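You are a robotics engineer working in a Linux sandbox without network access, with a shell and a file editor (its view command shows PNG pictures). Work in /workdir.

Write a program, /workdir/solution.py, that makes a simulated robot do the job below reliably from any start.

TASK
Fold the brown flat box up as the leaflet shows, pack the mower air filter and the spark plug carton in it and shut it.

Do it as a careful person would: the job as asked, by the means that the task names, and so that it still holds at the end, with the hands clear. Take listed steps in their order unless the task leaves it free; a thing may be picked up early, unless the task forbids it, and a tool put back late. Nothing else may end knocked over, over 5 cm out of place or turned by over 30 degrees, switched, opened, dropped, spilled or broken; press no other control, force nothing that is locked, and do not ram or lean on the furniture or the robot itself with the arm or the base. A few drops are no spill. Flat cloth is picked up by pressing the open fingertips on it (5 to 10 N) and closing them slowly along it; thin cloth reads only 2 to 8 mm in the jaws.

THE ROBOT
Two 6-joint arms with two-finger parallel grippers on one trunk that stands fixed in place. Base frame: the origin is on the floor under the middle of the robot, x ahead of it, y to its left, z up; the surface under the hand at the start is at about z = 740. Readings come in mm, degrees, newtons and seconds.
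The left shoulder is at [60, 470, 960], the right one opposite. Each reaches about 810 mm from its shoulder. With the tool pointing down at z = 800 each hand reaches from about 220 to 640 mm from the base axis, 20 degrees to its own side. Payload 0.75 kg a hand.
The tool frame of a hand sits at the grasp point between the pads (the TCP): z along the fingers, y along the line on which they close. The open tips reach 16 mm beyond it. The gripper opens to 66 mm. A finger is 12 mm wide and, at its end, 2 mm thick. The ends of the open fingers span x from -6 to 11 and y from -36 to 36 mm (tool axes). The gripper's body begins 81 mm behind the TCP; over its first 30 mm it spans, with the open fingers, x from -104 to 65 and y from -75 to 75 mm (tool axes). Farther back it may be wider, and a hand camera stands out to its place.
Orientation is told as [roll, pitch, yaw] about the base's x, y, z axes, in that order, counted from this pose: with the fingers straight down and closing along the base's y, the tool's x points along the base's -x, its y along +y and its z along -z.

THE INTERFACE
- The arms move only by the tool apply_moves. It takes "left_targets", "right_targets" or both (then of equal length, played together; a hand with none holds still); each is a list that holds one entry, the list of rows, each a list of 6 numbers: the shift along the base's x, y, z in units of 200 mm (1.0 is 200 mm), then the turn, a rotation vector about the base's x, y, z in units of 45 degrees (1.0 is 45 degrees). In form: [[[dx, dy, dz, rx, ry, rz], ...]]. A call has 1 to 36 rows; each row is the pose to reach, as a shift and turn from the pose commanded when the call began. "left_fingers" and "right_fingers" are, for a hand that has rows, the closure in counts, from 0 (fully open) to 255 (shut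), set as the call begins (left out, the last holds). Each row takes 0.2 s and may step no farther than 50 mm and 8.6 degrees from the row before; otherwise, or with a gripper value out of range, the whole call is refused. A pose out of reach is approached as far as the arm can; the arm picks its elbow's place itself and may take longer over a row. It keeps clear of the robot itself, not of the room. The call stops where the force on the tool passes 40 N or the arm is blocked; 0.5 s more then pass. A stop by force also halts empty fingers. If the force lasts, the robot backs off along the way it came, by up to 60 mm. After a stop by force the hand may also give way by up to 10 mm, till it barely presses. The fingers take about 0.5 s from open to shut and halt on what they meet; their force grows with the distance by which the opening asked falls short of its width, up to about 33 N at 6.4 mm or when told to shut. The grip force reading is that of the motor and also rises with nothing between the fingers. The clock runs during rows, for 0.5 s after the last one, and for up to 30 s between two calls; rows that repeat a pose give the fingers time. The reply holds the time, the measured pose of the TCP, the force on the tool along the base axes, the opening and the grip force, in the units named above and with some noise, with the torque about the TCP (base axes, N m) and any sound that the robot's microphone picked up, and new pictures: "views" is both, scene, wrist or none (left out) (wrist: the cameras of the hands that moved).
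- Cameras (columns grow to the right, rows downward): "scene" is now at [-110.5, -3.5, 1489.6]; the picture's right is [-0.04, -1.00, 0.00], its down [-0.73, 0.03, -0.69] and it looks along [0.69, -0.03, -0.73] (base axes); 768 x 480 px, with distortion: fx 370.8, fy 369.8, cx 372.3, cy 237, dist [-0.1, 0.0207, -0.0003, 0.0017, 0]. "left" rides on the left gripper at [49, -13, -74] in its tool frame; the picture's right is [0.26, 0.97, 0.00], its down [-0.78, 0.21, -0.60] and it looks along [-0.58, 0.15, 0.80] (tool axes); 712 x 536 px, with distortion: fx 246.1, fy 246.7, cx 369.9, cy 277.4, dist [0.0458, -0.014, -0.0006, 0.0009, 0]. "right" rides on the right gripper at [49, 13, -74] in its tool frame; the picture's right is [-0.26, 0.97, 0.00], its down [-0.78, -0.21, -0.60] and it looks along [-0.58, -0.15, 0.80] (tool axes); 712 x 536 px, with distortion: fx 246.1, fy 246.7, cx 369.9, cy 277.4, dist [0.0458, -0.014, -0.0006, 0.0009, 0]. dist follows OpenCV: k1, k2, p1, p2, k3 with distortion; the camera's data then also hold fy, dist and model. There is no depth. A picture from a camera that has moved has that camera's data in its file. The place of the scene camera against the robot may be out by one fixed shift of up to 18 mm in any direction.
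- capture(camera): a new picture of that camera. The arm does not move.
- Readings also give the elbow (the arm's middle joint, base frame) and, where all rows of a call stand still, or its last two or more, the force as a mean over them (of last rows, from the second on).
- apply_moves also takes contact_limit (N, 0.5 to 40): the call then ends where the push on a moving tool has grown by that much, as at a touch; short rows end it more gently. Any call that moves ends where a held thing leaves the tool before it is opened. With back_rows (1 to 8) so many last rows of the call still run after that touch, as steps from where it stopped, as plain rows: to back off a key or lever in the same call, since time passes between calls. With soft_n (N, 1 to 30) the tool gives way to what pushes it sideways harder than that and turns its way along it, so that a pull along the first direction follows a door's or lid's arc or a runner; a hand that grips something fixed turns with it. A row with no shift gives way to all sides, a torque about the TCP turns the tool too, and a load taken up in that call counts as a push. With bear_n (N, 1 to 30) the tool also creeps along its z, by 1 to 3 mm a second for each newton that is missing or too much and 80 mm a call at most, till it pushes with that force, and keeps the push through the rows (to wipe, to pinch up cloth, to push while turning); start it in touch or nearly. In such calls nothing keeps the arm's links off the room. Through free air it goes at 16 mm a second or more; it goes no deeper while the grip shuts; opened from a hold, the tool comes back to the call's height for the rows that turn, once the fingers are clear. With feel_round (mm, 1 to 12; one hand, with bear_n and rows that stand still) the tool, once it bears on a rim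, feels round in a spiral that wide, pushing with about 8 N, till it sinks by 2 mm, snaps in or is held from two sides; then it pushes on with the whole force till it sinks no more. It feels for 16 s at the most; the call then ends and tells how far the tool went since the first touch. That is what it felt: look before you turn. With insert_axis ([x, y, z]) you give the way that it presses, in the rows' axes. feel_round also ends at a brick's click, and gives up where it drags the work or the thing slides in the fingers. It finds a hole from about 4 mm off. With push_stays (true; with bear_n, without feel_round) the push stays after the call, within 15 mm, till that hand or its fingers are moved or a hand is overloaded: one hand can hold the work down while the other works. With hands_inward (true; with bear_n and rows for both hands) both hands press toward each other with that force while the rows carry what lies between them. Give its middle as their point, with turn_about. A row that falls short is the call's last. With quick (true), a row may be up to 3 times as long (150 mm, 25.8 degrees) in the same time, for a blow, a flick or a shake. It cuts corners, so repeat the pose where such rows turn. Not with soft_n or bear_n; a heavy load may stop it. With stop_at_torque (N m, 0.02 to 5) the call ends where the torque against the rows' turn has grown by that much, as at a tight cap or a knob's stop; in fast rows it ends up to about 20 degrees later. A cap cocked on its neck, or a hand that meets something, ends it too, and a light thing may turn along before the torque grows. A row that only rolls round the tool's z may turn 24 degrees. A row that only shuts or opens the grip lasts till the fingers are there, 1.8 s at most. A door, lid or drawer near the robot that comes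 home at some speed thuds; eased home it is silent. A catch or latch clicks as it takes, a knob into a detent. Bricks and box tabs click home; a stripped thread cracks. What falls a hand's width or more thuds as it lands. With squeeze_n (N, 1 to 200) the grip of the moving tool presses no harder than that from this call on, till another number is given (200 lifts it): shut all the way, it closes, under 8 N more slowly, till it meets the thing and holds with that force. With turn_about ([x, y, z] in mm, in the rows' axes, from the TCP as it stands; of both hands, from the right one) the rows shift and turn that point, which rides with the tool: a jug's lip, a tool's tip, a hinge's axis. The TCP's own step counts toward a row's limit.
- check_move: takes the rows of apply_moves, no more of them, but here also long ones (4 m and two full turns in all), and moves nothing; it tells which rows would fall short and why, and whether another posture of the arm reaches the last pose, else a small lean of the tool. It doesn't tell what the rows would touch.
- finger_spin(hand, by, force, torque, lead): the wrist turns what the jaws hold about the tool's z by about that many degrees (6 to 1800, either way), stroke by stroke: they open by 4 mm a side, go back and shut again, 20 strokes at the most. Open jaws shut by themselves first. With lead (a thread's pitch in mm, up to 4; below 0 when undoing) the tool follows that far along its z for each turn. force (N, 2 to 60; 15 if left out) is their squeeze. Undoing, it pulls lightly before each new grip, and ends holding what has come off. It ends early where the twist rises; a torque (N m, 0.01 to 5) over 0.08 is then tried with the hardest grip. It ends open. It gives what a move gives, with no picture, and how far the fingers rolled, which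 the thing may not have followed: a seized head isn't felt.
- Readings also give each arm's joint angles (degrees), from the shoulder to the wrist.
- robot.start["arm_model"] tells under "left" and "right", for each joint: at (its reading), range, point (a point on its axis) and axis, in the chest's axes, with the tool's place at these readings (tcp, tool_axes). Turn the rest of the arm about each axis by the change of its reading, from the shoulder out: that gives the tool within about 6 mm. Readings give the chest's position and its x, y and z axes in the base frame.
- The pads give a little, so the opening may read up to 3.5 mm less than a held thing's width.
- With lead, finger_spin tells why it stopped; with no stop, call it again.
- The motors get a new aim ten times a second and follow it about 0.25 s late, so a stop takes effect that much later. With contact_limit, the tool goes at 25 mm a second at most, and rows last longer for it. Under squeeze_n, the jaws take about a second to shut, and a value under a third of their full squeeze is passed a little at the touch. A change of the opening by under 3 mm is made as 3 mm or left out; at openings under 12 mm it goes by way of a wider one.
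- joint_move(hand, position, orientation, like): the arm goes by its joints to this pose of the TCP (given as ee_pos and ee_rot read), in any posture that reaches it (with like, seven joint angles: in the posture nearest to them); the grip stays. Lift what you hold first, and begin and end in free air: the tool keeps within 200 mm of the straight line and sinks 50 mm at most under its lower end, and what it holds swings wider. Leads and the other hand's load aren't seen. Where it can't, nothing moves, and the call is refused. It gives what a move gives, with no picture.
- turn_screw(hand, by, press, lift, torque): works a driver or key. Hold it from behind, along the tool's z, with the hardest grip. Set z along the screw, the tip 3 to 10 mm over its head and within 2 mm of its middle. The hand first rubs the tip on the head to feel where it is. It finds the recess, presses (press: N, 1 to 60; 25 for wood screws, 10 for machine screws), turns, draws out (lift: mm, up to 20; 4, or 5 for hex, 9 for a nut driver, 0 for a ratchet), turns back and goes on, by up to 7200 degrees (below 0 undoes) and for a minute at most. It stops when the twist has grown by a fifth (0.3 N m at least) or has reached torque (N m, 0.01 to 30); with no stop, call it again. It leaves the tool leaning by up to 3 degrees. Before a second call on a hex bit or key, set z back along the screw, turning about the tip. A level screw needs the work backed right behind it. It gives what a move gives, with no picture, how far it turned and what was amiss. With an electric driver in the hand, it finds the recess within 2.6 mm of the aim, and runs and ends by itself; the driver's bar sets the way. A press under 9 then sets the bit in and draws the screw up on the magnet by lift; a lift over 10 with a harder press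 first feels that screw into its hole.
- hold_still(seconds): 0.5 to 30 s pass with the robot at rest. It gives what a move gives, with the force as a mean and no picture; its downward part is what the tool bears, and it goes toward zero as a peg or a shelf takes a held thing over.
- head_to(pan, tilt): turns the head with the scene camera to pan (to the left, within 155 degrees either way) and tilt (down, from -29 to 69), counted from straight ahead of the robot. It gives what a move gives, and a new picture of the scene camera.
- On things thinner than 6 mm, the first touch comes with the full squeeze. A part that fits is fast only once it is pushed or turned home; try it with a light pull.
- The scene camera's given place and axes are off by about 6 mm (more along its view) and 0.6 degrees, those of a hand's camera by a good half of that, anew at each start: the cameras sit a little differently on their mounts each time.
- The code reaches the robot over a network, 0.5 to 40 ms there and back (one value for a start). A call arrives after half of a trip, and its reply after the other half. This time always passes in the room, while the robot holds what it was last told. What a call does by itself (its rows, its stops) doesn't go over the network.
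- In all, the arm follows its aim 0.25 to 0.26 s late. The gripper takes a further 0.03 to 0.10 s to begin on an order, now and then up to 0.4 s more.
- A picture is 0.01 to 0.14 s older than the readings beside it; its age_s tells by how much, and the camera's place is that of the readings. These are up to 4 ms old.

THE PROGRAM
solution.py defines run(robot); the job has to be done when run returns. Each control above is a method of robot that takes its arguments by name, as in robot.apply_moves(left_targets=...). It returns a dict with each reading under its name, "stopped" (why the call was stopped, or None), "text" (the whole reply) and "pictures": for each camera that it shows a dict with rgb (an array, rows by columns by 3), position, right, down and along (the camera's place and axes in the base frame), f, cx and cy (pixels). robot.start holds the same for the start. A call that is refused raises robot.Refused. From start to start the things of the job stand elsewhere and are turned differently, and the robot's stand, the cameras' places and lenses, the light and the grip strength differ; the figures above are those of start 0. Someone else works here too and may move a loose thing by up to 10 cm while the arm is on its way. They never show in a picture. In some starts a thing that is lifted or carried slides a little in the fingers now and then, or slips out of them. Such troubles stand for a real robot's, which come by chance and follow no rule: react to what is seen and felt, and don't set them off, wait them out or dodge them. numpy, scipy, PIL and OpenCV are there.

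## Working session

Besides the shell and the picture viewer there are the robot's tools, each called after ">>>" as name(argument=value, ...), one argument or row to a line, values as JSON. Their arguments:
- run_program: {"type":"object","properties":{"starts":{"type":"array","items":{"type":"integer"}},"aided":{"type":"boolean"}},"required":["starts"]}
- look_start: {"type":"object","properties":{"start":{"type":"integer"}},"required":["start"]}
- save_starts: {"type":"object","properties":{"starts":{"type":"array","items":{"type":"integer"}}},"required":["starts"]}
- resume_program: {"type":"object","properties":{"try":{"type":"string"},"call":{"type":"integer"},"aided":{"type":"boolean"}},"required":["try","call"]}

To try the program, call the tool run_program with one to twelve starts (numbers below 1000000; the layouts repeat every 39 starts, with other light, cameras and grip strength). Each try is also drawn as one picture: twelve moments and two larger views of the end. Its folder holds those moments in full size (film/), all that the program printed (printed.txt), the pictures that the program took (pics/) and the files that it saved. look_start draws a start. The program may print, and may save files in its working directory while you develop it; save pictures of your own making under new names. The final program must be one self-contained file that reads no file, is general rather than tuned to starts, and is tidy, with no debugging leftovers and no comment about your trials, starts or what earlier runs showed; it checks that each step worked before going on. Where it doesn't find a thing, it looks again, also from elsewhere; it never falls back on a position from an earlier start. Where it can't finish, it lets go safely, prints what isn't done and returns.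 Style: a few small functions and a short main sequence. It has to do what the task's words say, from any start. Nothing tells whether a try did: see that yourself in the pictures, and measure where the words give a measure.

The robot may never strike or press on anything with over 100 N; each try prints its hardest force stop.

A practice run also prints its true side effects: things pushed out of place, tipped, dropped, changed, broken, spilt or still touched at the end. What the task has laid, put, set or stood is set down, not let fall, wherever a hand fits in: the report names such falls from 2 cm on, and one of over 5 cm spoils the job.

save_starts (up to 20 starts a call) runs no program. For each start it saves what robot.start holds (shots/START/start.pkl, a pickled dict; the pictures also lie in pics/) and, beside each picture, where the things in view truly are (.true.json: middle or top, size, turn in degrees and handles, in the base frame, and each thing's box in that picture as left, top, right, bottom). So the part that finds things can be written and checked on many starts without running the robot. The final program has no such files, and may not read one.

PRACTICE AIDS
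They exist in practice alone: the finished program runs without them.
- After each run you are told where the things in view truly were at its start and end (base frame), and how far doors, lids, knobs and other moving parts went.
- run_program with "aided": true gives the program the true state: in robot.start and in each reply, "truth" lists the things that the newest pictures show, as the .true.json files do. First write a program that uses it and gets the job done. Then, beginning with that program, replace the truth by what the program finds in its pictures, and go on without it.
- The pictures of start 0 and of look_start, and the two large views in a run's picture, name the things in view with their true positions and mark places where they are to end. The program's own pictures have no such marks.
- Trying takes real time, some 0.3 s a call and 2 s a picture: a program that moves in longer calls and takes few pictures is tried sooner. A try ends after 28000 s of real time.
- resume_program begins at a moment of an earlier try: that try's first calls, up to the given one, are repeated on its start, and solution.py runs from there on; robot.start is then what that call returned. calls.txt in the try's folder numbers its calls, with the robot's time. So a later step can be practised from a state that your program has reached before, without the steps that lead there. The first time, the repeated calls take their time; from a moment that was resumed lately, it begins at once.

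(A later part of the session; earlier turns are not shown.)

```bash
cd /workdir; cat dev/m.sh; dev/m.sh final; wc -l solution.py; grep -n "pickle\|open(" solution.py | head; diff tmp/solution_075.py solution.py
```

```text
#!/bin/bash
# m.sh final | m.sh 'body of main(rig)'
cd /workdir
if [ "$1" = final ]; then cat src/*.py > solution.py; else (cat src/*.py dev/wrap.py; echo "def main(rig):"; echo "$1" | sed 's/^/    /') > solution.py; fi
python3 -c "compile(open('/workdir/solution.py').read(),'s','exec')"
1622 solution.py
824,829c824,826
<     """Learns an arm's zero errors and its camera's mount from pictures of the flat box."""
<     shift = mount_shift(rig.view(hand))
<     if shift is not None:
<         rig.belief.expect(hand + ' mount', [*shift, 0, 0, 0], [0.7, 0.7, 1.0, 0.25, 0.25, 0.25])
<     suited = 0
<     for count, angles in enumerate(((10, 0, 20), (45, 25, -50), (20, -25, 70), (35, 0, 0), (0, 15, -20))):
---
>     """Learns an arm's zero errors and its camera's mount from pictures of the flat box and the fingertips."""
>     views, suited = [], 0
>     for angles in ((10, 0, 20), (45, 25, -50), (20, -25, 70), (35, 0, 0), (0, 15, -20)):
831,833c828
<         views = [rig.view(hand)]
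<         rig.belief.update(views, (38, 24, 12, 6, 3, 3) if count < 3 else (12, 6, 3, 3))
<         suited += rig.belief.suits(views)
---
>         views.append(rig.view(hand))
834a830,836
>     shifts = [shift for shift in map(mount_shift, views) if shift is not None]
>     if not shifts:
>         return False
>     rig.belief.expect(hand + ' mount', [*np.median(shifts, 0), 0, 0, 0], [0.7, 0.7, 1.0, 0.25, 0.25, 0.25])
>     for count, view in enumerate(views):
>         rig.belief.update([view], (38, 24, 12, 6, 3, 3) if count < 3 else (12, 6, 3, 3))
>         suited += rig.belief.suits([view])
1242,1244c1244,1246
< def crease_up(rig, name, along, width, wanted):
<     """Pinches a panel up, again and again, until it rests at about `wanted` degrees. The card springs back to 0.6 of
<     the angle that it was held at."""
---
> def crease_up(rig, name, along, width, wanted, short=4):
>     """Pinches a panel up, again and again, until it rests at `wanted` degrees or a little `short` of that.
>     The card springs back to 0.6 of the angle that it was held at."""
1248c1250
<         if angle >= wanted - 4 - attempt // 6:
---
>         if angle >= wanted - short - attempt // 6:
1283c1285,1286
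<     would have to lean along its own forearm."""
---
>     would have to lean along its own forearm. The sides must stand nearly upright, or the front wall would wedge in
>     between them."""
1291c1294
<     crease_up(rig, 'side+', 0, 49.2, 85)
---
>     crease_up(rig, 'side+', 0, 49.2, 85, short=2)
1293c1296
<     crease_up(rig, 'side-', 0, 49.2, 85)
---
>     crease_up(rig, 'side-', 0, 49.2, 85, short=2)
```

>>> run_program(
  starts=[235,238,241,244,247,250,253,256,259,262,265,269],
)

```text
start 235: the program ran to its end; ended at 1688 s after 845 calls; force stops 0; side effects: none; picture: runs/079_start235/film.png
truly, at the start (base frame, mm): brown flat box middle [383.0, 195.0, 741.0], turned 2.0 degrees; mower air filter middle [464.0, -156.0, 750.0], turned 149.0 degrees; brown flat box inside top [383.0, 197.0, 743.0], turned 2.0 degrees; spark plug carton middle [269.0, -52.0, 751.0], turned 90.0 degrees; brown flat box right lid wing middle [481.0, 409.0, 741.0], turned to 0.0 degrees (shut 90.0, open 0.0); brown flat box right back ear middle [495.0, 305.0, 741.0], turned to 0.0 degrees (shut 90.0, open 0.0); brown flat box lid middle [376.0, 402.0, 741.0], turned to 0.0 degrees (shut 90.0, open 0.0); brown flat box back wall middle [379.0, 301.0, 741.0], turned to -0.0 degrees (shut 90.0, open 0.0); brown flat box lid flap middle [372.0, 499.0, 741.0], turned to 0.0 degrees (shut 90.0, open 0.0); brown flat box right side middle [499.0, 200.0, 741.0], turned to 0.0 degrees (shut 90.0, open 0.0); brown flat box left lid wing middle [270.0, 402.0, 741.0], turned to 0.0 degrees (shut 90.0, open 0.0); brown flat box left back ear middle [264.0, 297.0, 741.0], turned to 0.0 degrees (shut 90.0, open 0.0); brown flat box inner wall middle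 [389.0, 34.0, 741.0], turned to 0.0 degrees (shut 90.0, open 0.0); brown flat box left front ear middle [271.0, 84.0, 741.0], turned to -0.0 degrees (shut 90.0, open 0.0); brown flat box wall top middle [388.0, 61.0, 741.0], turned to -0.0 degrees (shut 90.0, open 0.0); brown flat box left side middle [267.0, 191.0, 741.0], turned to 0.0 degrees (shut 90.0, open 0.0)
truly, at the end (base frame, mm): brown flat box middle [367.0, 46.0, 741.0], turned -2.0 degrees; mower air filter middle [387.0, 49.0, 753.0], turned 89.0 degrees; brown flat box inside top [367.0, 47.0, 743.0], turned -2.0 degrees; brown flat box back wall middle [370.0, 128.0, 766.0], turned to 87.6 degrees (shut 90.0, open 0.0); brown flat box right back ear middle [433.0, 122.0, 766.0], turned to 89.5 degrees (shut 90.0, open 0.0); brown flat box lid middle [367.0, 53.0, 787.0], turned to 94.9 degrees (shut 90.0, open 0.0); brown flat box wall top middle [364.0, -33.0, 790.0], turned to 92.1 degrees (shut 90.0, open 0.0); brown flat box left lid wing middle [282.0, 53.0, 768.0], turned to 96.5 degrees (shut 90.0, open 0.0); brown flat box left side middle [275.0, 48.0, 766.0], turned to 89.7 degrees (shut 90.0, open 0.0); brown flat box front wall middle [364.0, -36.0, 766.0], turned to 89.4 degrees (shut 90.0, open 0.0); brown flat box inner wall middle [365.0, -29.0, 766.0], turned to 87.1 degrees (shut 90.0, open 0.0); brown flat box right front ear middle [427.0, -35.0, 766.0], turned to 89.6 degrees (shut 90.0, open 0.0); brown flat box lid flap middle [365.0, -25.0, 764.0], turned to 84.8 degrees (shut 90.0, open 0.0); brown flat box right side middle [458.0, 43.0, 766.0], turned to 90.2 degrees (shut 90.0, open 0.0)
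truly, parts that move: brown flat box right lid wing turns from 90 (shut) to 0 (open) degrees: 0 at the start, 0 to 153.4 on the way, 91 at the end; brown flat box right back ear turns from 90 (shut) to 0 (open) degrees: 0 at the start, -10.2 to 152.1 on the way, 89.5 at the end; brown flat box lid turns from 90 (shut) to 0 (open) degrees: 0 at the start, -0.5 to 95 on the way, 94.9 at the end; brown flat box back wall turns from 90 (shut) to 0 (open) degrees: -0 at the start, -1.4 to 90.5 on the way, 87.6 at the end; brown flat box lid flap turns from 90 (shut) to 0 (open) degrees: 0 at the start, 0 to 108.2 on the way, 84.8 at the end; brown flat box right side turns from 90 (shut) to 0 (open) degrees: 0 at the start, 0 to 139.4 on the way, 90.2 at the end; brown flat box left lid wing turns from 90 (shut) to 0 (open) degrees: 0 at the start, 0 to 162.9 on the way, 96.5 at the end; brown flat box left back ear turns from 90 (shut) to 0 (open) degrees: 0 at the start, -22.9 to 155.7 on the way, 90.1 at the end
The box is folded, packed and shut.

start 238: the program ran to its end; ended at 1589 s after 802 calls; force stops 0; side effects: none; picture: runs/079_start238/film.png
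truly, at the start (base frame, mm): brown flat box middle [303.0, 89.0, 741.0], turned 20.0 degrees; mower air filter middle [387.0, -162.0, 750.0], turned -9.0 degrees; brown flat box inside top [302.0, 91.0, 743.0], turned 20.0 degrees; spark plug carton middle [323.0, -303.0, 751.0], turned -81.0 degrees; brown flat box front wall middle [340.0, -11.0, 741.0], turned to -0.0 degrees (shut 90.0, open 0.0); brown flat box right side middle [412.0, 129.0, 741.0], turned to 0.0 degrees (shut 90.0, open 0.0); brown flat box wall top middle [349.0, -37.0, 741.0], turned to -0.0 degrees (shut 90.0, open 0.0); brown flat box right front ear middle [449.0, 28.0, 741.0], turned to -0.0 degrees (shut 90.0, open 0.0); brown flat box inner wall middle [359.0, -63.0, 741.0], turned to -0.0 degrees (shut 90.0, open 0.0); brown flat box back wall middle [266.0, 189.0, 741.0], turned to -0.0 degrees (shut 90.0, open 0.0); brown flat box left side middle [194.0, 49.0, 741.0], turned to 0.0 degrees (shut 90.0, open 0.0); brown flat box right back ear middle [375.0, 228.0, 741.0], turned to 0.0 degrees (shut 90.0, open 0.0); brown flat box left front ear middle [231.0, -52.0, 741.0], turned to -0.0 degrees (shut 90.0, open 0.0); leaflet middle [635.0, 157.0, 873.0], turned -86.0 degrees; brown flat box lid middle [232.0, 284.0, 741.0], turned to -0.0 degrees (shut 90.0, open 0.0); brown flat box right lid wing middle [330.0, 323.0, 741.0], turned to 0.0 degrees (shut 90.0, open 0.0)
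truly, at the end (base frame, mm): brown flat box middle [370.0, 43.0, 741.0], turned -1.0 degrees; mower air filter middle [391.0, 46.0, 753.0], turned -91.0 degrees; brown flat box inside top [370.0, 45.0, 743.0], turned -1.0 degrees; brown flat box back wall middle [371.0, 126.0, 766.0], turned to 87.6 degrees (shut 90.0, open 0.0); brown flat box right back ear middle [434.0, 121.0, 766.0], turned to 89.5 degrees (shut 90.0, open 0.0); brown flat box lid middle [370.0, 50.0, 787.0], turned to 94.9 degrees (shut 90.0, open 0.0); brown flat box wall top middle [369.0, -36.0, 790.0], turned to 91.3 degrees (shut 90.0, open 0.0); leaflet middle [635.0, 157.0, 873.0], turned -86.0 degrees; brown flat box left lid wing middle [284.0, 49.0, 768.0], turned to 93.3 degrees (shut 90.0, open 0.0); brown flat box front wall middle [369.0, -39.0, 766.0], turned to 89.4 degrees (shut 90.0, open 0.0); brown flat box left side middle [278.0, 44.0, 766.0], turned to 89.6 degrees (shut 90.0, open 0.0); brown flat box inner wall middle [369.0, -32.0, 766.0], turned to 87.9 degrees (shut 90.0, open 0.0); brown flat box right front ear middle [430.0, -36.0, 766.0], turned to 89.6 degrees (shut 90.0, open 0.0)
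truly, parts that move: brown flat box front wall turns from 90 (shut) to 0 (open) degrees: -0 at the start, -1.7 to 92.7 on the way, 89.4 at the end; brown flat box right side turns from 90 (shut) to 0 (open) degrees: 0 at the start, 0 to 139.6 on the way, 90.9 at the end; brown flat box wall top turns from 90 (shut) to 0 (open) degrees: -0 at the start, -0.1 to 97.4 on the way, 91.3 at the end; brown flat box right front ear turns from 90 (shut) to 0 (open) degrees: -0 at the start, -10.6 to 147.2 on the way, 89.6 at the end; brown flat box inner wall turns from 90 (shut) to 0 (open) degrees: -0 at the start, -0 to 109.3 on the way, 87.9 at the end; brown flat box back wall turns from 90 (shut) to 0 (open) degrees: -0 at the start, -1.5 to 90.5 on the way, 87.6 at the end; brown flat box left side turns from 90 (shut) to 0 (open) degrees: 0 at the start, 0 to 142.5 on the way, 89.6 at the end; brown flat box right back ear turns from 90 (shut) to 0 (open) degrees: 0 at the start, -10.6 to 150.1 on the way, 89.5 at the end
The box is folded, packed and shut.

start 241: the program ran to its end; ended at 1698 s after 841 calls; force stops 1, the hardest at 41 N; side effects: none; picture: runs/079_start241/film.png
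truly, at the start (base frame, mm): brown flat box middle [391.0, 110.0, 741.0], turned 2.0 degrees; mower air filter middle [510.0, -188.0, 750.0], turned -15.0 degrees; brown flat box inside top [391.0, 112.0, 743.0], turned 2.0 degrees; spark plug carton middle [377.0, -115.0, 751.0], turned 13.0 degrees; brown flat box inner wall middle [398.0, -52.0, 741.0], turned to -0.0 degrees (shut 90.0, open 0.0); brown flat box wall top middle [397.0, -24.0, 741.0], turned to -0.0 degrees (shut 90.0, open 0.0); brown flat box left front ear middle [280.0, -2.0, 741.0], turned to -0.0 degrees (shut 90.0, open 0.0); brown flat box left side middle [275.0, 105.0, 741.0], turned to -0.0 degrees (shut 90.0, open 0.0); brown flat box front wall middle [396.0, 4.0, 741.0], turned to -0.0 degrees (shut 90.0, open 0.0); brown flat box left back ear middle [271.0, 211.0, 741.0], turned to 0.0 degrees (shut 90.0, open 0.0); brown flat box back wall middle [387.0, 216.0, 741.0], turned to -0.0 degrees (shut 90.0, open 0.0); brown flat box right front ear middle [512.0, 7.0, 741.0], turned to -0.0 degrees (shut 90.0, open 0.0); brown flat box right side middle [507.0, 114.0, 741.0], turned to 0.0 degrees (shut 90.0, open 0.0); brown flat box left lid wing middle [277.0, 316.0, 741.0], turned to 0.0 degrees (shut 90.0, open 0.0); brown flat box lid middle [383.0, 317.0, 741.0], turned to 0.0 degrees (shut 90.0, open 0.0); brown flat box right back ear middle [503.0, 220.0, 741.0], turned to 0.0 degrees (shut 90.0, open 0.0)
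truly, at the end (base frame, mm): brown flat box middle [366.0, 35.0, 741.0], turned -2.0 degrees; mower air filter middle [386.0, 39.0, 753.0], turned 88.0 degrees; brown flat box inside top [366.0, 37.0, 743.0], turned -2.0 degrees; spark plug carton middle [326.0, 42.0, 754.0], turned -92.0 degrees; brown flat box back wall middle [368.0, 117.0, 766.0], turned to 88.2 degrees (shut 90.0, open 0.0); brown flat box right back ear middle [432.0, 111.0, 766.0], turned to 90.4 degrees (shut 90.0, open 0.0); brown flat box wall top middle [364.0, -44.0, 791.0], turned to 89.3 degrees (shut 90.0, open 0.0); brown flat box lid middle [366.0, 41.0, 787.0], turned to 94.0 degrees (shut 90.0, open 0.0); brown flat box front wall middle [364.0, -47.0, 766.0], turned to 89.4 degrees (shut 90.0, open 0.0); brown flat box left lid wing middle [279.0, 41.0, 769.0], turned to 89.8 degrees (shut 90.0, open 0.0); brown flat box inner wall middle [364.0, -40.0, 766.0], turned to 89.8 degrees (shut 90.0, open 0.0); brown flat box right front ear middle [427.0, -45.0, 766.0], turned to 89.6 degrees (shut 90.0, open 0.0); brown flat box left side middle [275.0, 37.0, 766.0], turned to 89.6 degrees (shut 90.0, open 0.0)
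truly, parts that move: brown flat box inner wall turns from 90 (shut) to 0 (open) degrees: -0 at the start, -0 to 109.5 on the way, 89.8 at the end; brown flat box wall top turns from 90 (shut) to 0 (open) degrees: -0 at the start, -0.1 to 98.5 on the way, 89.3 at the end; brown flat box left front ear turns from 90 (shut) to 0 (open) degrees: -0 at the start, -8 to 146.7 on the way, 89.6 at the end; brown flat box left side turns from 90 (shut) to 0 (open) degrees: -0 at the start, -0 to 138.4 on the way, 89.6 at the end; brown flat box front wall turns from 90 (shut) to 0 (open) degrees: -0 at the start, -2.3 to 93.5 on the way, 89.4 at the end; brown flat box left back ear turns from 90 (shut) to 0 (open) degrees: 0 at the start, -8 to 154.1 on the way, 90.1 at the end; brown flat box back wall turns from 90 (shut) to 0 (open) degrees: -0 at the start, -1.5 to 90.5 on the way, 88.2 at the end; brown flat box right front ear turns from 90 (shut) to 0 (open) degrees: -0 at the start, -6.3 to 146.9 on the way, 89.6 at the end
The box is folded, packed and shut.

start 244: the program ran to its end; ended at 1760 s after 882 calls; force stops 2, the hardest at 46 N; side effects: none; picture: runs/079_start244/film.png
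truly, at the start (base frame, mm): brown flat box middle [430.0, 237.0, 741.0], turned 14.0 degrees; mower air filter middle [404.0, -150.0, 750.0], turned 3.0 degrees; brown flat box inside top [430.0, 239.0, 743.0], turned 14.0 degrees; spark plug carton middle [396.0, -37.0, 751.0], turned -176.0 degrees; brown flat box left front ear middle [344.0, 105.0, 741.0], turned to -0.0 degrees (shut 90.0, open 0.0); brown flat box inner wall middle [469.0, 80.0, 741.0], turned to 0.0 degrees (shut 90.0, open 0.0); brown flat box wall top middle [463.0, 107.0, 741.0], turned to -0.0 degrees (shut 90.0, open 0.0); brown flat box front wall middle [456.0, 134.0, 741.0], turned to -0.0 degrees (shut 90.0, open 0.0); brown flat box left side middle [317.0, 209.0, 741.0], turned to 0.0 degrees (shut 90.0, open 0.0); brown flat box left back ear middle [292.0, 311.0, 741.0], turned to 0.0 degrees (shut 90.0, open 0.0); brown flat box back wall middle [404.0, 340.0, 741.0], turned to -0.0 degrees (shut 90.0, open 0.0); brown flat box right front ear middle [569.0, 161.0, 741.0], turned to -0.0 degrees (shut 90.0, open 0.0); brown flat box right side middle [543.0, 265.0, 741.0], turned to 0.0 degrees (shut 90.0, open 0.0); brown flat box left lid wing middle [276.0, 415.0, 741.0], turned to 0.0 degrees (shut 90.0, open 0.0); brown flat box lid middle [380.0, 438.0, 741.0], turned to 0.0 degrees (shut 90.0, open 0.0); brown flat box right back ear middle [517.0, 368.0, 741.0], turned to 0.0 degrees (shut 90.0, open 0.0)
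truly, at the end (base frame, mm): brown flat box middle [361.0, 31.0, 741.0], turned -2.0 degrees; mower air filter middle [382.0, 36.0, 753.0], turned -92.0 degrees; brown flat box inside top [361.0, 33.0, 743.0], turned -2.0 degrees; brown flat box back wall middle [363.0, 113.0, 766.0], turned to 87.6 degrees (shut 90.0, open 0.0); brown flat box right back ear middle [426.0, 108.0, 765.0], turned to 89.5 degrees (shut 90.0, open 0.0); brown flat box wall top middle [359.0, -48.0, 790.0], turned to 93.3 degrees (shut 90.0, open 0.0); leaflet middle [687.0, 221.0, 873.0], turned -84.0 degrees; brown flat box lid middle [361.0, 38.0, 787.0], turned to 94.8 degrees (shut 90.0, open 0.0); brown flat box front wall middle [359.0, -51.0, 766.0], turned to 89.4 degrees (shut 90.0, open 0.0); brown flat box inner wall middle [359.0, -44.0, 766.0], turned to 85.8 degrees (shut 90.0, open 0.0); brown flat box right front ear middle [420.0, -49.0, 765.0], turned to 89.6 degrees (shut 90.0, open 0.0); brown flat box left lid wing middle [276.0, 38.0, 768.0], turned to 95.0 degrees (shut 90.0, open 0.0); brown flat box lid flap middle [359.0, -39.0, 764.0], turned to 84.9 degrees (shut 90.0, open 0.0); brown flat box left side middle [269.0, 33.0, 766.0], turned to 89.6 degrees (shut 90.0, open 0.0)
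truly, parts that move: brown flat box left front ear turns from 90 (shut) to 0 (open) degrees: -0 at the start, -15.9 to 147.4 on the way, 89.6 at the end; brown flat box inner wall turns from 90 (shut) to 0 (open) degrees: 0 at the start, 0 to 108.1 on the way, 85.8 at the end; brown flat box wall top turns from 90 (shut) to 0 (open) degrees: -0 at the start, -0.1 to 98.6 on the way, 93.3 at the end; brown flat box front wall turns from 90 (shut) to 0 (open) degrees: -0 at the start, -1.7 to 92.3 on the way, 89.4 at the end; brown flat box left side turns from 90 (shut) to 0 (open) degrees: 0 at the start, 0 to 141.9 on the way, 89.6 at the end; brown flat box left back ear turns from 90 (shut) to 0 (open) degrees: 0 at the start, -15.9 to 155.1 on the way, 90.1 at the end; brown flat box back wall turns from 90 (shut) to 0 (open) degrees: -0 at the start, -0.7 to 90.5 on the way, 87.6 at the end; brown flat box right front ear turns from 90 (shut) to 0 (open) degrees: -0 at the start, -13.3 to 145.1 on the way, 89.6 at the end
The box is folded, packed and shut.

start 247: the program ran to its end; ended at 1631 s after 827 calls; force stops 0; side effects: none; picture: runs/079_start247/film.png
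truly, at the start (base frame, mm): brown flat box middle [418.0, 196.0, 741.0], turned 9.0 degrees; mower air filter middle [435.0, -178.0, 750.0], turned 122.0 degrees; brown flat box inside top [418.0, 198.0, 743.0], turned 9.0 degrees; spark plug carton middle [311.0, -158.0, 751.0], turned 27.0 degrees; brown flat box left side middle [303.0, 179.0, 741.0], turned to 0.0 degrees (shut 90.0, open 0.0); brown flat box back wall middle [402.0, 301.0, 741.0], turned to -0.0 degrees (shut 90.0, open 0.0); brown flat box left back ear middle [288.0, 283.0, 741.0], turned to 0.0 degrees (shut 90.0, open 0.0); brown flat box front wall middle [434.0, 91.0, 741.0], turned to -0.0 degrees (shut 90.0, open 0.0); brown flat box left front ear middle [320.0, 72.0, 741.0], turned to -0.0 degrees (shut 90.0, open 0.0); brown flat box wall top middle [438.0, 63.0, 741.0], turned to -0.0 degrees (shut 90.0, open 0.0); brown flat box right side middle [533.0, 213.0, 741.0], turned to 0.0 degrees (shut 90.0, open 0.0); brown flat box inner wall middle [442.0, 36.0, 741.0], turned to 0.0 degrees (shut 90.0, open 0.0); brown flat box right back ear middle [517.0, 318.0, 741.0], turned to 0.0 degrees (shut 90.0, open 0.0); brown flat box right front ear middle [549.0, 107.0, 741.0], turned to -0.0 degrees (shut 90.0, open 0.0); brown flat box lid middle [387.0, 401.0, 741.0], turned to 0.0 degrees (shut 90.0, open 0.0); brown flat box left lid wing middle [282.0, 388.0, 741.0], turned to 0.0 degrees (shut 90.0, open 0.0)
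truly, at the end (base frame, mm): brown flat box middle [375.0, 37.0, 741.0], turned -2.0 degrees; mower air filter middle [398.0, 44.0, 753.0], turned 88.0 degrees; brown flat box inside top [375.0, 39.0, 743.0], turned -2.0 degrees; brown flat box back wall middle [378.0, 120.0, 766.0], turned to 87.6 degrees (shut 90.0, open 0.0); brown flat box right back ear middle [442.0, 114.0, 766.0], turned to 89.5 degrees (shut 90.0, open 0.0); brown flat box wall top middle [373.0, -41.0, 791.0], turned to 89.4 degrees (shut 90.0, open 0.0); brown flat box lid middle [375.0, 44.0, 788.0], turned to 94.4 degrees (shut 90.0, open 0.0); brown flat box front wall middle [373.0, -44.0, 766.0], turned to 89.4 degrees (shut 90.0, open 0.0); brown flat box left lid wing middle [289.0, 45.0, 769.0], turned to 92.8 degrees (shut 90.0, open 0.0); brown flat box inner wall middle [373.0, -37.0, 766.0], turned to 89.8 degrees (shut 90.0, open 0.0); brown flat box left side middle [284.0, 40.0, 766.0], turned to 89.5 degrees (shut 90.0, open 0.0); brown flat box right front ear middle [435.0, -43.0, 766.0], turned to 89.6 degrees (shut 90.0, open 0.0); brown flat box lid flap middle [373.0, -33.0, 765.0], turned to 85.3 degrees (shut 90.0, open 0.0); leaflet middle [667.0, 152.0, 873.0], turned -83.0 degrees
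truly, parts that move: brown flat box left side turns from 90 (shut) to 0 (open) degrees: 0 at the start, 0 to 145 on the way, 89.5 at the end; brown flat box back wall turns from 90 (shut) to 0 (open) degrees: -0 at the start, -1.6 to 90.5 on the way, 87.6 at the end; brown flat box left back ear turns from 90 (shut) to 0 (open) degrees: 0 at the start, -24.2 to 154.6 on the way, 90.1 at the end; brown flat box front wall turns from 90 (shut) to 0 (open) degrees: -0 at the start, -1.8 to 92 on the way, 89.4 at the end; brown flat box left front ear turns from 90 (shut) to 0 (open) degrees: -0 at the start, -24.2 to 147 on the way, 89.6 at the end; brown flat box wall top turns from 90 (shut) to 0 (open) degrees: -0 at the start, -0.1 to 98.5 on the way, 89.4 at the end; brown flat box right side turns from 90 (shut) to 0 (open) degrees: 0 at the start, 0 to 139.6 on the way, 89.8 at the end; brown flat box inner wall turns from 90 (shut) to 0 (open) degrees: 0 at the start, 0 to 107.9 on the way, 89.8 at the end
The box is folded, packed and shut.

start 250: the program ran to its end; ended at 1757 s after 891 calls; force stops 3, the hardest at 50 N; side effects: none; picture: runs/079_start250/film.png
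truly, at the start (base frame, mm): brown flat box middle [450.0, 197.0, 741.0], turned 11.0 degrees; mower air filter middle [615.0, -124.0, 750.0], turned -84.0 degrees; brown flat box inside top [450.0, 199.0, 743.0], turned 11.0 degrees; spark plug carton middle [463.0, -118.0, 751.0], turned 29.0 degrees; brown flat box left side middle [336.0, 174.0, 741.0], turned to 0.0 degrees (shut 90.0, open 0.0); brown flat box left back ear middle [316.0, 278.0, 741.0], turned to 0.0 degrees (shut 90.0, open 0.0); brown flat box back wall middle [429.0, 301.0, 741.0], turned to -0.0 degrees (shut 90.0, open 0.0); brown flat box left front ear middle [358.0, 69.0, 741.0], turned to -0.0 degrees (shut 90.0, open 0.0); brown flat box front wall middle [471.0, 93.0, 741.0], turned to -0.0 degrees (shut 90.0, open 0.0); brown flat box wall top middle [477.0, 65.0, 741.0], turned to -0.0 degrees (shut 90.0, open 0.0); brown flat box left lid wing middle [305.0, 382.0, 741.0], turned to 0.0 degrees (shut 90.0, open 0.0); brown flat box inner wall middle [482.0, 38.0, 741.0], turned to 0.0 degrees (shut 90.0, open 0.0); brown flat box right side middle [564.0, 220.0, 741.0], turned to 0.0 degrees (shut 90.0, open 0.0); brown flat box lid middle [409.0, 400.0, 741.0], turned to 0.0 degrees (shut 90.0, open 0.0); brown flat box right back ear middle [543.0, 323.0, 741.0], turned to 0.0 degrees (shut 90.0, open 0.0); brown flat box right front ear middle [585.0, 114.0, 741.0], turned to -0.0 degrees (shut 90.0, open 0.0)
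truly, at the end (base frame, mm): brown flat box middle [361.0, 41.0, 741.0], turned -2.0 degrees; mower air filter middle [383.0, 48.0, 753.0], turned -92.0 degrees; brown flat box inside top [361.0, 43.0, 743.0], turned -2.0 degrees; spark plug carton middle [323.0, 49.0, 754.0], turned 89.0 degrees; brown flat box back wall middle [363.0, 124.0, 766.0], turned to 87.6 degrees (shut 90.0, open 0.0); brown flat box right back ear middle [427.0, 118.0, 766.0], turned to 89.5 degrees (shut 90.0, open 0.0); brown flat box lid middle [361.0, 48.0, 787.0], turned to 94.7 degrees (shut 90.0, open 0.0); brown flat box wall top middle [359.0, -38.0, 791.0], turned to 90.3 degrees (shut 90.0, open 0.0); brown flat box left lid wing middle [276.0, 48.0, 768.0], turned to 94.2 degrees (shut 90.0, open 0.0); brown flat box front wall middle [359.0, -41.0, 766.0], turned to 89.4 degrees (shut 90.0, open 0.0); brown flat box left side middle [269.0, 43.0, 766.0], turned to 89.6 degrees (shut 90.0, open 0.0); brown flat box inner wall middle [359.0, -34.0, 766.0], turned to 88.9 degrees (shut 90.0, open 0.0); brown flat box right front ear middle [421.0, -39.0, 766.0], turned to 89.6 degrees (shut 90.0, open 0.0); brown flat box lid flap middle [359.0, -29.0, 764.0], turned to 85.0 degrees (shut 90.0, open 0.0); brown flat box right side middle [453.0, 38.0, 766.0], turned to 89.6 degrees (shut 90.0, open 0.0)
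truly, parts that move: brown flat box left side turns from 90 (shut) to 0 (open) degrees: 0 at the start, 0 to 141 on the way, 89.6 at the end; brown flat box left back ear turns from 90 (shut) to 0 (open) degrees: 0 at the start, -13.3 to 154.8 on the way, 90.1 at the end; brown flat box back wall turns from 90 (shut) to 0 (open) degrees: -0 at the start, -1.5 to 90.5 on the way, 87.6 at the end; brown flat box left front ear turns from 90 (shut) to 0 (open) degrees: -0 at the start, -13.3 to 147.4 on the way, 89.6 at the end; brown flat box front wall turns from 90 (shut) to 0 (open) degrees: -0 at the start, -2.8 to 92.6 on the way, 89.4 at the end; brown flat box wall top turns from 90 (shut) to 0 (open) degrees: -0 at the start, -0.1 to 98.9 on the way, 90.3 at the end; brown flat box left lid wing turns from 90 (shut) to 0 (open) degrees: 0 at the start, 0 to 158.9 on the way, 94.2 at the end; brown flat box inner wall turns from 90 (shut) to 0 (open) degrees: 0 at the start, 0 to 108.2 on the way, 88.9 at the end
The box is folded, packed and shut.

start 253: the program ran to its end; ended at 2000 s after 1012 calls; force stops 10, the hardest at 60 N; side effects: none; picture: runs/079_start253/film.png
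truly, at the start (base frame, mm): brown flat box middle [455.0, 213.0, 741.0], turned 12.0 degrees; mower air filter middle [493.0, -66.0, 750.0], turned 143.0 degrees; brown flat box inside top [455.0, 214.0, 743.0], turned 12.0 degrees; spark plug carton middle [347.0, -91.0, 751.0], turned -104.0 degrees; brown flat box back wall middle [434.0, 317.0, 741.0], turned to -0.0 degrees (shut 90.0, open 0.0); brown flat box left back ear middle [321.0, 293.0, 741.0], turned to 0.0 degrees (shut 90.0, open 0.0); brown flat box lid middle [414.0, 416.0, 741.0], turned to 0.0 degrees (shut 90.0, open 0.0); brown flat box left front ear middle [363.0, 84.0, 741.0], turned to -0.0 degrees (shut 90.0, open 0.0); brown flat box left side middle [341.0, 189.0, 741.0], turned to 0.0 degrees (shut 90.0, open 0.0); brown flat box left lid wing middle [310.0, 398.0, 741.0], turned to 0.0 degrees (shut 90.0, open 0.0); brown flat box right back ear middle [548.0, 339.0, 741.0], turned to 0.0 degrees (shut 90.0, open 0.0); brown flat box right side middle [569.0, 236.0, 741.0], turned to 0.0 degrees (shut 90.0, open 0.0); brown flat box right lid wing middle [517.0, 440.0, 741.0], turned to 0.0 degrees (shut 90.0, open 0.0); brown flat box front wall middle [476.0, 108.0, 741.0], turned to -0.0 degrees (shut 90.0, open 0.0); brown flat box inner wall middle [487.0, 54.0, 741.0], turned to 0.0 degrees (shut 90.0, open 0.0); brown flat box lid flap middle [395.0, 510.0, 741.0], turned to 0.0 degrees (shut 90.0, open 0.0)
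truly, at the end (base frame, mm): brown flat box middle [369.0, 34.0, 741.0], turned -2.0 degrees; mower air filter middle [392.0, 40.0, 753.0], turned 88.0 degrees; brown flat box inside top [369.0, 35.0, 743.0], turned -2.0 degrees; brown flat box back wall middle [372.0, 116.0, 766.0], turned to 87.6 degrees (shut 90.0, open 0.0); brown flat box right back ear middle [436.0, 110.0, 766.0], turned to 89.4 degrees (shut 90.0, open 0.0); brown flat box wall top middle [367.0, -45.0, 791.0], turned to 90.1 degrees (shut 90.0, open 0.0); brown flat box front wall middle [367.0, -48.0, 766.0], turned to 89.4 degrees (shut 90.0, open 0.0); brown flat box lid middle [370.0, 41.0, 787.0], turned to 94.8 degrees (shut 90.0, open 0.0); brown flat box inner wall middle [367.0, -41.0, 766.0], turned to 89.0 degrees (shut 90.0, open 0.0); brown flat box right front ear middle [429.0, -47.0, 766.0], turned to 89.6 degrees (shut 90.0, open 0.0); brown flat box lid flap middle [367.0, -37.0, 764.0], turned to 84.9 degrees (shut 90.0, open 0.0); brown flat box left lid wing middle [284.0, 41.0, 768.0], turned to 93.2 degrees (shut 90.0, open 0.0); brown flat box left side middle [278.0, 36.0, 766.0], turned to 90.1 degrees (shut 90.0, open 0.0)
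truly, parts that move: brown flat box back wall turns from 90 (shut) to 0 (open) degrees: -0 at the start, -1.2 to 90.5 on the way, 87.6 at the end; brown flat box left back ear turns from 90 (shut) to 0 (open) degrees: 0 at the start, -16.6 to 155.5 on the way, 90 at the end; brown flat box lid turns from 90 (shut) to 0 (open) degrees: 0 at the start, -0.3 to 94.9 on the way, 94.8 at the end; brown flat box left front ear turns from 90 (shut) to 0 (open) degrees: -0 at the start, -16.6 to 146 on the way, 89.6 at the end; brown flat box left side turns from 90 (shut) to 0 (open) degrees: 0 at the start, 0 to 142.1 on the way, 90.1 at the end; brown flat box left lid wing turns from 90 (shut) to 0 (open) degrees: 0 at the start, 0 to 157.2 on the way, 93.2 at the end; brown flat box right back ear turns from 90 (shut) to 0 (open) degrees: 0 at the start, -13.2 to 149.7 on the way, 89.4 at the end; brown flat box right side turns from 90 (shut) to 0 (open) degrees: 0 at the start, 0 to 140.9 on the way, 90 at the end
The box is folded, packed and shut.

start 256: the program ran to its end; ended at 1566 s after 783 calls; force stops 1, the hardest at 40 N; side effects: none; picture: runs/079_start256/film.png
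truly, at the start (base frame, mm): brown flat box middle [399.0, 81.0, 741.0], turned 12.0 degrees; mower air filter middle [425.0, -202.0, 750.0], turned -102.0 degrees; brown flat box inside top [399.0, 83.0, 743.0], turned 12.0 degrees; spark plug carton middle [338.0, -307.0, 751.0], turned -118.0 degrees; brown flat box left side middle [285.0, 56.0, 741.0], turned to 0.0 degrees (shut 90.0, open 0.0); brown flat box left back ear middle [263.0, 160.0, 741.0], turned to 0.0 degrees (shut 90.0, open 0.0); brown flat box back wall middle [376.0, 185.0, 741.0], turned to -0.0 degrees (shut 90.0, open 0.0); brown flat box front wall middle [422.0, -23.0, 741.0], turned to -0.0 degrees (shut 90.0, open 0.0); brown flat box left front ear middle [308.0, -49.0, 741.0], turned to -0.0 degrees (shut 90.0, open 0.0); brown flat box wall top middle [427.0, -50.0, 741.0], turned to -0.0 degrees (shut 90.0, open 0.0); brown flat box right side middle [512.0, 106.0, 741.0], turned to 0.0 degrees (shut 90.0, open 0.0); brown flat box inner wall middle [433.0, -77.0, 741.0], turned to 0.0 degrees (shut 90.0, open 0.0); brown flat box right back ear middle [490.0, 209.0, 741.0], turned to 0.0 degrees (shut 90.0, open 0.0); brown flat box left lid wing middle [251.0, 264.0, 741.0], turned to 0.0 degrees (shut 90.0, open 0.0); brown flat box lid middle [355.0, 284.0, 741.0], turned to 0.0 degrees (shut 90.0, open 0.0); brown flat box right front ear middle [535.0, 1.0, 741.0], turned to -0.0 degrees (shut 90.0, open 0.0)
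truly, at the end (base frame, mm): brown flat box middle [371.0, 43.0, 741.0], turned -1.0 degrees; mower air filter middle [391.0, 47.0, 753.0], turned -91.0 degrees; brown flat box inside top [371.0, 45.0, 743.0], turned -1.0 degrees; brown flat box back wall middle [372.0, 126.0, 766.0], turned to 87.6 degrees (shut 90.0, open 0.0); brown flat box right back ear middle [436.0, 121.0, 766.0], turned to 89.5 degrees (shut 90.0, open 0.0); brown flat box lid middle [371.0, 50.0, 787.0], turned to 94.8 degrees (shut 90.0, open 0.0); brown flat box wall top middle [370.0, -35.0, 791.0], turned to 90.4 degrees (shut 90.0, open 0.0); brown flat box left lid wing middle [286.0, 49.0, 768.0], turned to 94.4 degrees (shut 90.0, open 0.0); brown flat box front wall middle [370.0, -39.0, 766.0], turned to 89.4 degrees (shut 90.0, open 0.0); brown flat box left side middle [279.0, 45.0, 766.0], turned to 89.6 degrees (shut 90.0, open 0.0); brown flat box inner wall middle [370.0, -31.0, 766.0], turned to 88.8 degrees (shut 90.0, open 0.0); brown flat box right front ear middle [432.0, -36.0, 766.0], turned to 89.6 degrees (shut 90.0, open 0.0); brown flat box lid flap middle [370.0, -27.0, 764.0], turned to 84.9 degrees (shut 90.0, open 0.0)
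truly, parts that move: brown flat box left side turns from 90 (shut) to 0 (open) degrees: 0 at the start, 0 to 145.5 on the way, 89.6 at the end; brown flat box left back ear turns from 90 (shut) to 0 (open) degrees: 0 at the start, -25.6 to 153.8 on the way, 90.1 at the end; brown flat box back wall turns from 90 (shut) to 0 (open) degrees: -0 at the start, -0.7 to 90.5 on the way, 87.6 at the end; brown flat box front wall turns from 90 (shut) to 0 (open) degrees: -0 at the start, -1.9 to 92.3 on the way, 89.4 at the end; brown flat box left front ear turns from 90 (shut) to 0 (open) degrees: -0 at the start, -25.7 to 146.9 on the way, 89.6 at the end; brown flat box wall top turns from 90 (shut) to 0 (open) degrees: -0 at the start, -0.1 to 97.2 on the way, 90.4 at the end; brown flat box right side turns from 90 (shut) to 0 (open) degrees: 0 at the start, 0 to 138.8 on the way, 89.8 at the end; brown flat box inner wall turns from 90 (shut) to 0 (open) degrees: 0 at the start, 0 to 110.7 on the way, 88.8 at the end
The box is folded, packed and shut.

start 259: the program ran to its end; ended at 1614 s after 807 calls; force stops 0; side effects: none; picture: runs/079_start259/film.png
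truly, at the start (base frame, mm): brown flat box middle [381.0, 101.0, 741.0], turned 18.0 degrees; mower air filter middle [513.0, -180.0, 750.0], turned 126.0 degrees; brown flat box inside top [380.0, 103.0, 743.0], turned 18.0 degrees; spark plug carton middle [344.0, -223.0, 751.0], turned 106.0 degrees; brown flat box left side middle [271.0, 64.0, 741.0], turned to 0.0 degrees (shut 90.0, open 0.0); brown flat box back wall middle [348.0, 202.0, 741.0], turned to -0.0 degrees (shut 90.0, open 0.0); brown flat box left back ear middle [238.0, 165.0, 741.0], turned to 0.0 degrees (shut 90.0, open 0.0); brown flat box front wall middle [414.0, 0.0, 741.0], turned to -0.0 degrees (shut 90.0, open 0.0); brown flat box left front ear middle [304.0, -38.0, 741.0], turned to -0.0 degrees (shut 90.0, open 0.0); brown flat box right side middle [491.0, 137.0, 741.0], turned to 0.0 degrees (shut 90.0, open 0.0); brown flat box wall top middle [423.0, -27.0, 741.0], turned to -0.0 degrees (shut 90.0, open 0.0); brown flat box right back ear middle [458.0, 238.0, 741.0], turned to 0.0 degrees (shut 90.0, open 0.0); brown flat box lid middle [316.0, 298.0, 741.0], turned to -0.0 degrees (shut 90.0, open 0.0); brown flat box inner wall middle [432.0, -53.0, 741.0], turned to -0.0 degrees (shut 90.0, open 0.0); brown flat box left lid wing middle [214.0, 267.0, 741.0], turned to 0.0 degrees (shut 90.0, open 0.0); brown flat box right front ear middle [525.0, 35.0, 741.0], turned to -0.0 degrees (shut 90.0, open 0.0)
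truly, at the end (base frame, mm): brown flat box middle [375.0, 37.0, 741.0], turned 0.0 degrees; mower air filter middle [396.0, 43.0, 753.0], turned 90.0 degrees; brown flat box inside top [375.0, 39.0, 743.0], turned 0.0 degrees; spark plug carton middle [335.0, 43.0, 754.0], turned 90.0 degrees; brown flat box back wall middle [375.0, 119.0, 766.0], turned to 87.6 degrees (shut 90.0, open 0.0); brown flat box right back ear middle [439.0, 115.0, 765.0], turned to 89.5 degrees (shut 90.0, open 0.0); brown flat box wall top middle [374.0, -42.0, 790.0], turned to 90.8 degrees (shut 90.0, open 0.0); brown flat box lid middle [375.0, 44.0, 787.0], turned to 94.9 degrees (shut 90.0, open 0.0); brown flat box front wall middle [374.0, -45.0, 766.0], turned to 89.4 degrees (shut 90.0, open 0.0); brown flat box inner wall middle [374.0, -38.0, 766.0], turned to 88.3 degrees (shut 90.0, open 0.0); brown flat box left lid wing middle [289.0, 42.0, 768.0], turned to 93.1 degrees (shut 90.0, open 0.0); brown flat box right front ear middle [436.0, -42.0, 766.0], turned to 89.6 degrees (shut 90.0, open 0.0); brown flat box left side middle [283.0, 37.0, 766.0], turned to 89.7 degrees (shut 90.0, open 0.0)
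truly, parts that move: brown flat box left side turns from 90 (shut) to 0 (open) degrees: 0 at the start, 0 to 142.7 on the way, 89.7 at the end; brown flat box back wall turns from 90 (shut) to 0 (open) degrees: -0 at the start, -1.3 to 90.5 on the way, 87.6 at the end; brown flat box left back ear turns from 90 (shut) to 0 (open) degrees: 0 at the start, -18.2 to 155.6 on the way, 90.1 at the end; brown flat box front wall turns from 90 (shut) to 0 (open) degrees: -0 at the start, -3.1 to 92 on the way, 89.4 at the end; brown flat box left front ear turns from 90 (shut) to 0 (open) degrees: -0 at the start, -18.2 to 144.9 on the way, 89.6 at the end; brown flat box right side turns from 90 (shut) to 0 (open) degrees: 0 at the start, 0 to 141.4 on the way, 91 at the end; brown flat box wall top turns from 90 (shut) to 0 (open) degrees: -0 at the start, -0.1 to 97.6 on the way, 90.8 at the end; brown flat box right back ear turns from 90 (shut) to 0 (open) degrees: 0 at the start, -14.3 to 150.8 on the way, 89.5 at the end
The box is folded, packed and shut.

start 262: the program ran to its end; ended at 1623 s after 806 calls; force stops 1, the hardest at 43 N; side effects: none; picture: runs/079_start262/film.png
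truly, at the start (base frame, mm): brown flat box middle [420.0, 160.0, 741.0], turned 4.0 degrees; mower air filter middle [460.0, -182.0, 750.0], turned 152.0 degrees; brown flat box inside top [420.0, 162.0, 743.0], turned 4.0 degrees; spark plug carton middle [340.0, -144.0, 751.0], turned -68.0 degrees; brown flat box left side middle [304.0, 152.0, 741.0], turned to 0.0 degrees (shut 90.0, open 0.0); brown flat box back wall middle [412.0, 266.0, 741.0], turned to -0.0 degrees (shut 90.0, open 0.0); brown flat box left back ear middle [297.0, 258.0, 741.0], turned to 0.0 degrees (shut 90.0, open 0.0); brown flat box front wall middle [427.0, 54.0, 741.0], turned to -0.0 degrees (shut 90.0, open 0.0); brown flat box left front ear middle [311.0, 45.0, 741.0], turned to -0.0 degrees (shut 90.0, open 0.0); brown flat box right side middle [536.0, 168.0, 741.0], turned to 0.0 degrees (shut 90.0, open 0.0); brown flat box right back ear middle [528.0, 274.0, 741.0], turned to 0.0 degrees (shut 90.0, open 0.0); brown flat box wall top middle [429.0, 26.0, 741.0], turned to -0.0 degrees (shut 90.0, open 0.0); brown flat box lid middle [406.0, 367.0, 741.0], turned to 0.0 degrees (shut 90.0, open 0.0); brown flat box left lid wing middle [300.0, 363.0, 741.0], turned to 0.0 degrees (shut 90.0, open 0.0); brown flat box inner wall middle [431.0, -1.0, 741.0], turned to 0.0 degrees (shut 90.0, open 0.0); brown flat box right front ear middle [543.0, 61.0, 741.0], turned to -0.0 degrees (shut 90.0, open 0.0)
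truly, at the end (base frame, mm): brown flat box middle [370.0, 33.0, 741.0], turned -2.0 degrees; mower air filter middle [391.0, 37.0, 753.0], turned 87.0 degrees; brown flat box inside top [370.0, 35.0, 743.0], turned -2.0 degrees; brown flat box back wall middle [374.0, 115.0, 766.0], turned to 87.6 degrees (shut 90.0, open 0.0); brown flat box right back ear middle [437.0, 109.0, 766.0], turned to 89.4 degrees (shut 90.0, open 0.0); brown flat box lid middle [370.0, 40.0, 788.0], turned to 94.6 degrees (shut 90.0, open 0.0); brown flat box wall top middle [367.0, -46.0, 791.0], turned to 88.2 degrees (shut 90.0, open 0.0); brown flat box left lid wing middle [284.0, 41.0, 769.0], turned to 91.4 degrees (shut 90.0, open 0.0); brown flat box front wall middle [367.0, -49.0, 766.0], turned to 89.4 degrees (shut 90.0, open 0.0); brown flat box left side middle [279.0, 37.0, 766.0], turned to 89.6 degrees (shut 90.0, open 0.0); brown flat box inner wall middle [367.0, -42.0, 767.0], turned to 90.9 degrees (shut 90.0, open 0.0); brown flat box right front ear middle [429.0, -48.0, 766.0], turned to 89.6 degrees (shut 90.0, open 0.0)
truly, parts that move: brown flat box left side turns from 90 (shut) to 0 (open) degrees: 0 at the start, 0 to 144 on the way, 89.6 at the end; brown flat box back wall turns from 90 (shut) to 0 (open) degrees: -0 at the start, -1 to 90.5 on the way, 87.6 at the end; brown flat box left back ear turns from 90 (shut) to 0 (open) degrees: 0 at the start, -21.6 to 154.1 on the way, 90.1 at the end; brown flat box front wall turns from 90 (shut) to 0 (open) degrees: -0 at the start, -0.6 to 92.3 on the way, 89.4 at the end; brown flat box left front ear turns from 90 (shut) to 0 (open) degrees: -0 at the start, -21.6 to 147 on the way, 89.6 at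 the end; brown flat box right side turns from 90 (shut) to 0 (open) degrees: 0 at the start, 0 to 139.8 on the way, 90.1 at the end; brown flat box right back ear turns from 90 (shut) to 0 (open) degrees: 0 at the start, -10.9 to 150.2 on the way, 89.4 at the end; brown flat box wall top turns from 90 (shut) to 0 (open) degrees: -0 at the start, -0.1 to 98.7 on the way, 88.2 at the end
The box is folded, packed and shut.

start 265: the program ran to its end; ended at 1522 s after 767 calls; force stops 0; side effects: none; picture: runs/079_start265/film.png
truly, at the start (base frame, mm): brown flat box middle [261.0, 80.0, 741.0], turned 10.0 degrees; mower air filter middle [444.0, -126.0, 750.0], turned 46.0 degrees; brown flat box inside top [261.0, 82.0, 743.0], turned 10.0 degrees; spark plug carton middle [342.0, -314.0, 751.0], turned -72.0 degrees; brown flat box front wall middle [279.0, -25.0, 741.0], turned to -0.0 degrees (shut 90.0, open 0.0); brown flat box right side middle [375.0, 100.0, 741.0], turned to 0.0 degrees (shut 90.0, open 0.0); brown flat box back wall middle [243.0, 185.0, 741.0], turned to -0.0 degrees (shut 90.0, open 0.0); brown flat box wall top middle [284.0, -52.0, 741.0], turned to -0.0 degrees (shut 90.0, open 0.0); brown flat box left side middle [146.0, 60.0, 741.0], turned to 0.0 degrees (shut 90.0, open 0.0); brown flat box right front ear middle [394.0, -6.0, 741.0], turned to -0.0 degrees (shut 90.0, open 0.0); brown flat box inner wall middle [289.0, -79.0, 741.0], turned to -0.0 degrees (shut 90.0, open 0.0); brown flat box right back ear middle [357.0, 204.0, 741.0], turned to 0.0 degrees (shut 90.0, open 0.0); brown flat box left front ear middle [165.0, -46.0, 741.0], turned to -0.0 degrees (shut 90.0, open 0.0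); brown flat box lid middle [225.0, 284.0, 741.0], turned to -0.0 degrees (shut 90.0, open 0.0); brown flat box right lid wing middle [329.0, 306.0, 741.0], turned to 0.0 degrees (shut 90.0, open 0.0)
truly, at the end (base frame, mm): brown flat box middle [372.0, 37.0, 741.0], turned -1.0 degrees; mower air filter middle [394.0, 38.0, 753.0], turned 89.0 degrees; brown flat box inside top [372.0, 38.0, 743.0], turned -1.0 degrees; brown flat box back wall middle [373.0, 119.0, 766.0], turned to 87.6 degrees (shut 90.0, open 0.0); brown flat box right back ear middle [437.0, 114.0, 766.0], turned to 89.4 degrees (shut 90.0, open 0.0); brown flat box lid middle [372.0, 44.0, 787.0], turned to 94.8 degrees (shut 90.0, open 0.0); brown flat box wall top middle [371.0, -42.0, 790.0], turned to 93.7 degrees (shut 90.0, open 0.0); leaflet middle [671.0, 186.0, 873.0], turned -101.0 degrees; brown flat box front wall middle [371.0, -45.0, 766.0], turned to 89.4 degrees (shut 90.0, open 0.0); brown flat box inner wall middle [371.0, -38.0, 766.0], turned to 85.5 degrees (shut 90.0, open 0.0); brown flat box left side middle [280.0, 38.0, 766.0], turned to 90.0 degrees (shut 90.0, open 0.0); brown flat box right front ear middle [433.0, -43.0, 766.0], turned to 89.6 degrees (shut 90.0, open 0.0)
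truly, parts that move: brown flat box front wall turns from 90 (shut) to 0 (open) degrees: -0 at the start, -1.4 to 92.5 on the way, 89.4 at the end; brown flat box right side turns from 90 (shut) to 0 (open) degrees: 0 at the start, 0 to 140 on the way, 89.9 at the end; brown flat box back wall turns from 90 (shut) to 0 (open) degrees: -0 at the start, -0.8 to 90.5 on the way, 87.6 at the end; brown flat box wall top turns from 90 (shut) to 0 (open) degrees: -0 at the start, -0.1 to 99 on the way, 93.7 at the end; brown flat box left side turns from 90 (shut) to 0 (open) degrees: 0 at the start, 0 to 142 on the way, 90 at the end; brown flat box right front ear turns from 90 (shut) to 0 (open) degrees: -0 at the start, -11.4 to 146.3 on the way, 89.6 at the end; brown flat box inner wall turns from 90 (shut) to 0 (open) degrees: -0 at the start, -0 to 106.8 on the way, 85.5 at the end; brown flat box right back ear turns from 90 (shut) to 0 (open) degrees: 0 at the start, -11.4 to 151.3 on the way, 89.4 at the end
The box is folded, packed and shut.

start 269: the program ran to its end; ended at 1622 s after 825 calls; force stops 0; side effects: none; picture: runs/079_start269/film.png
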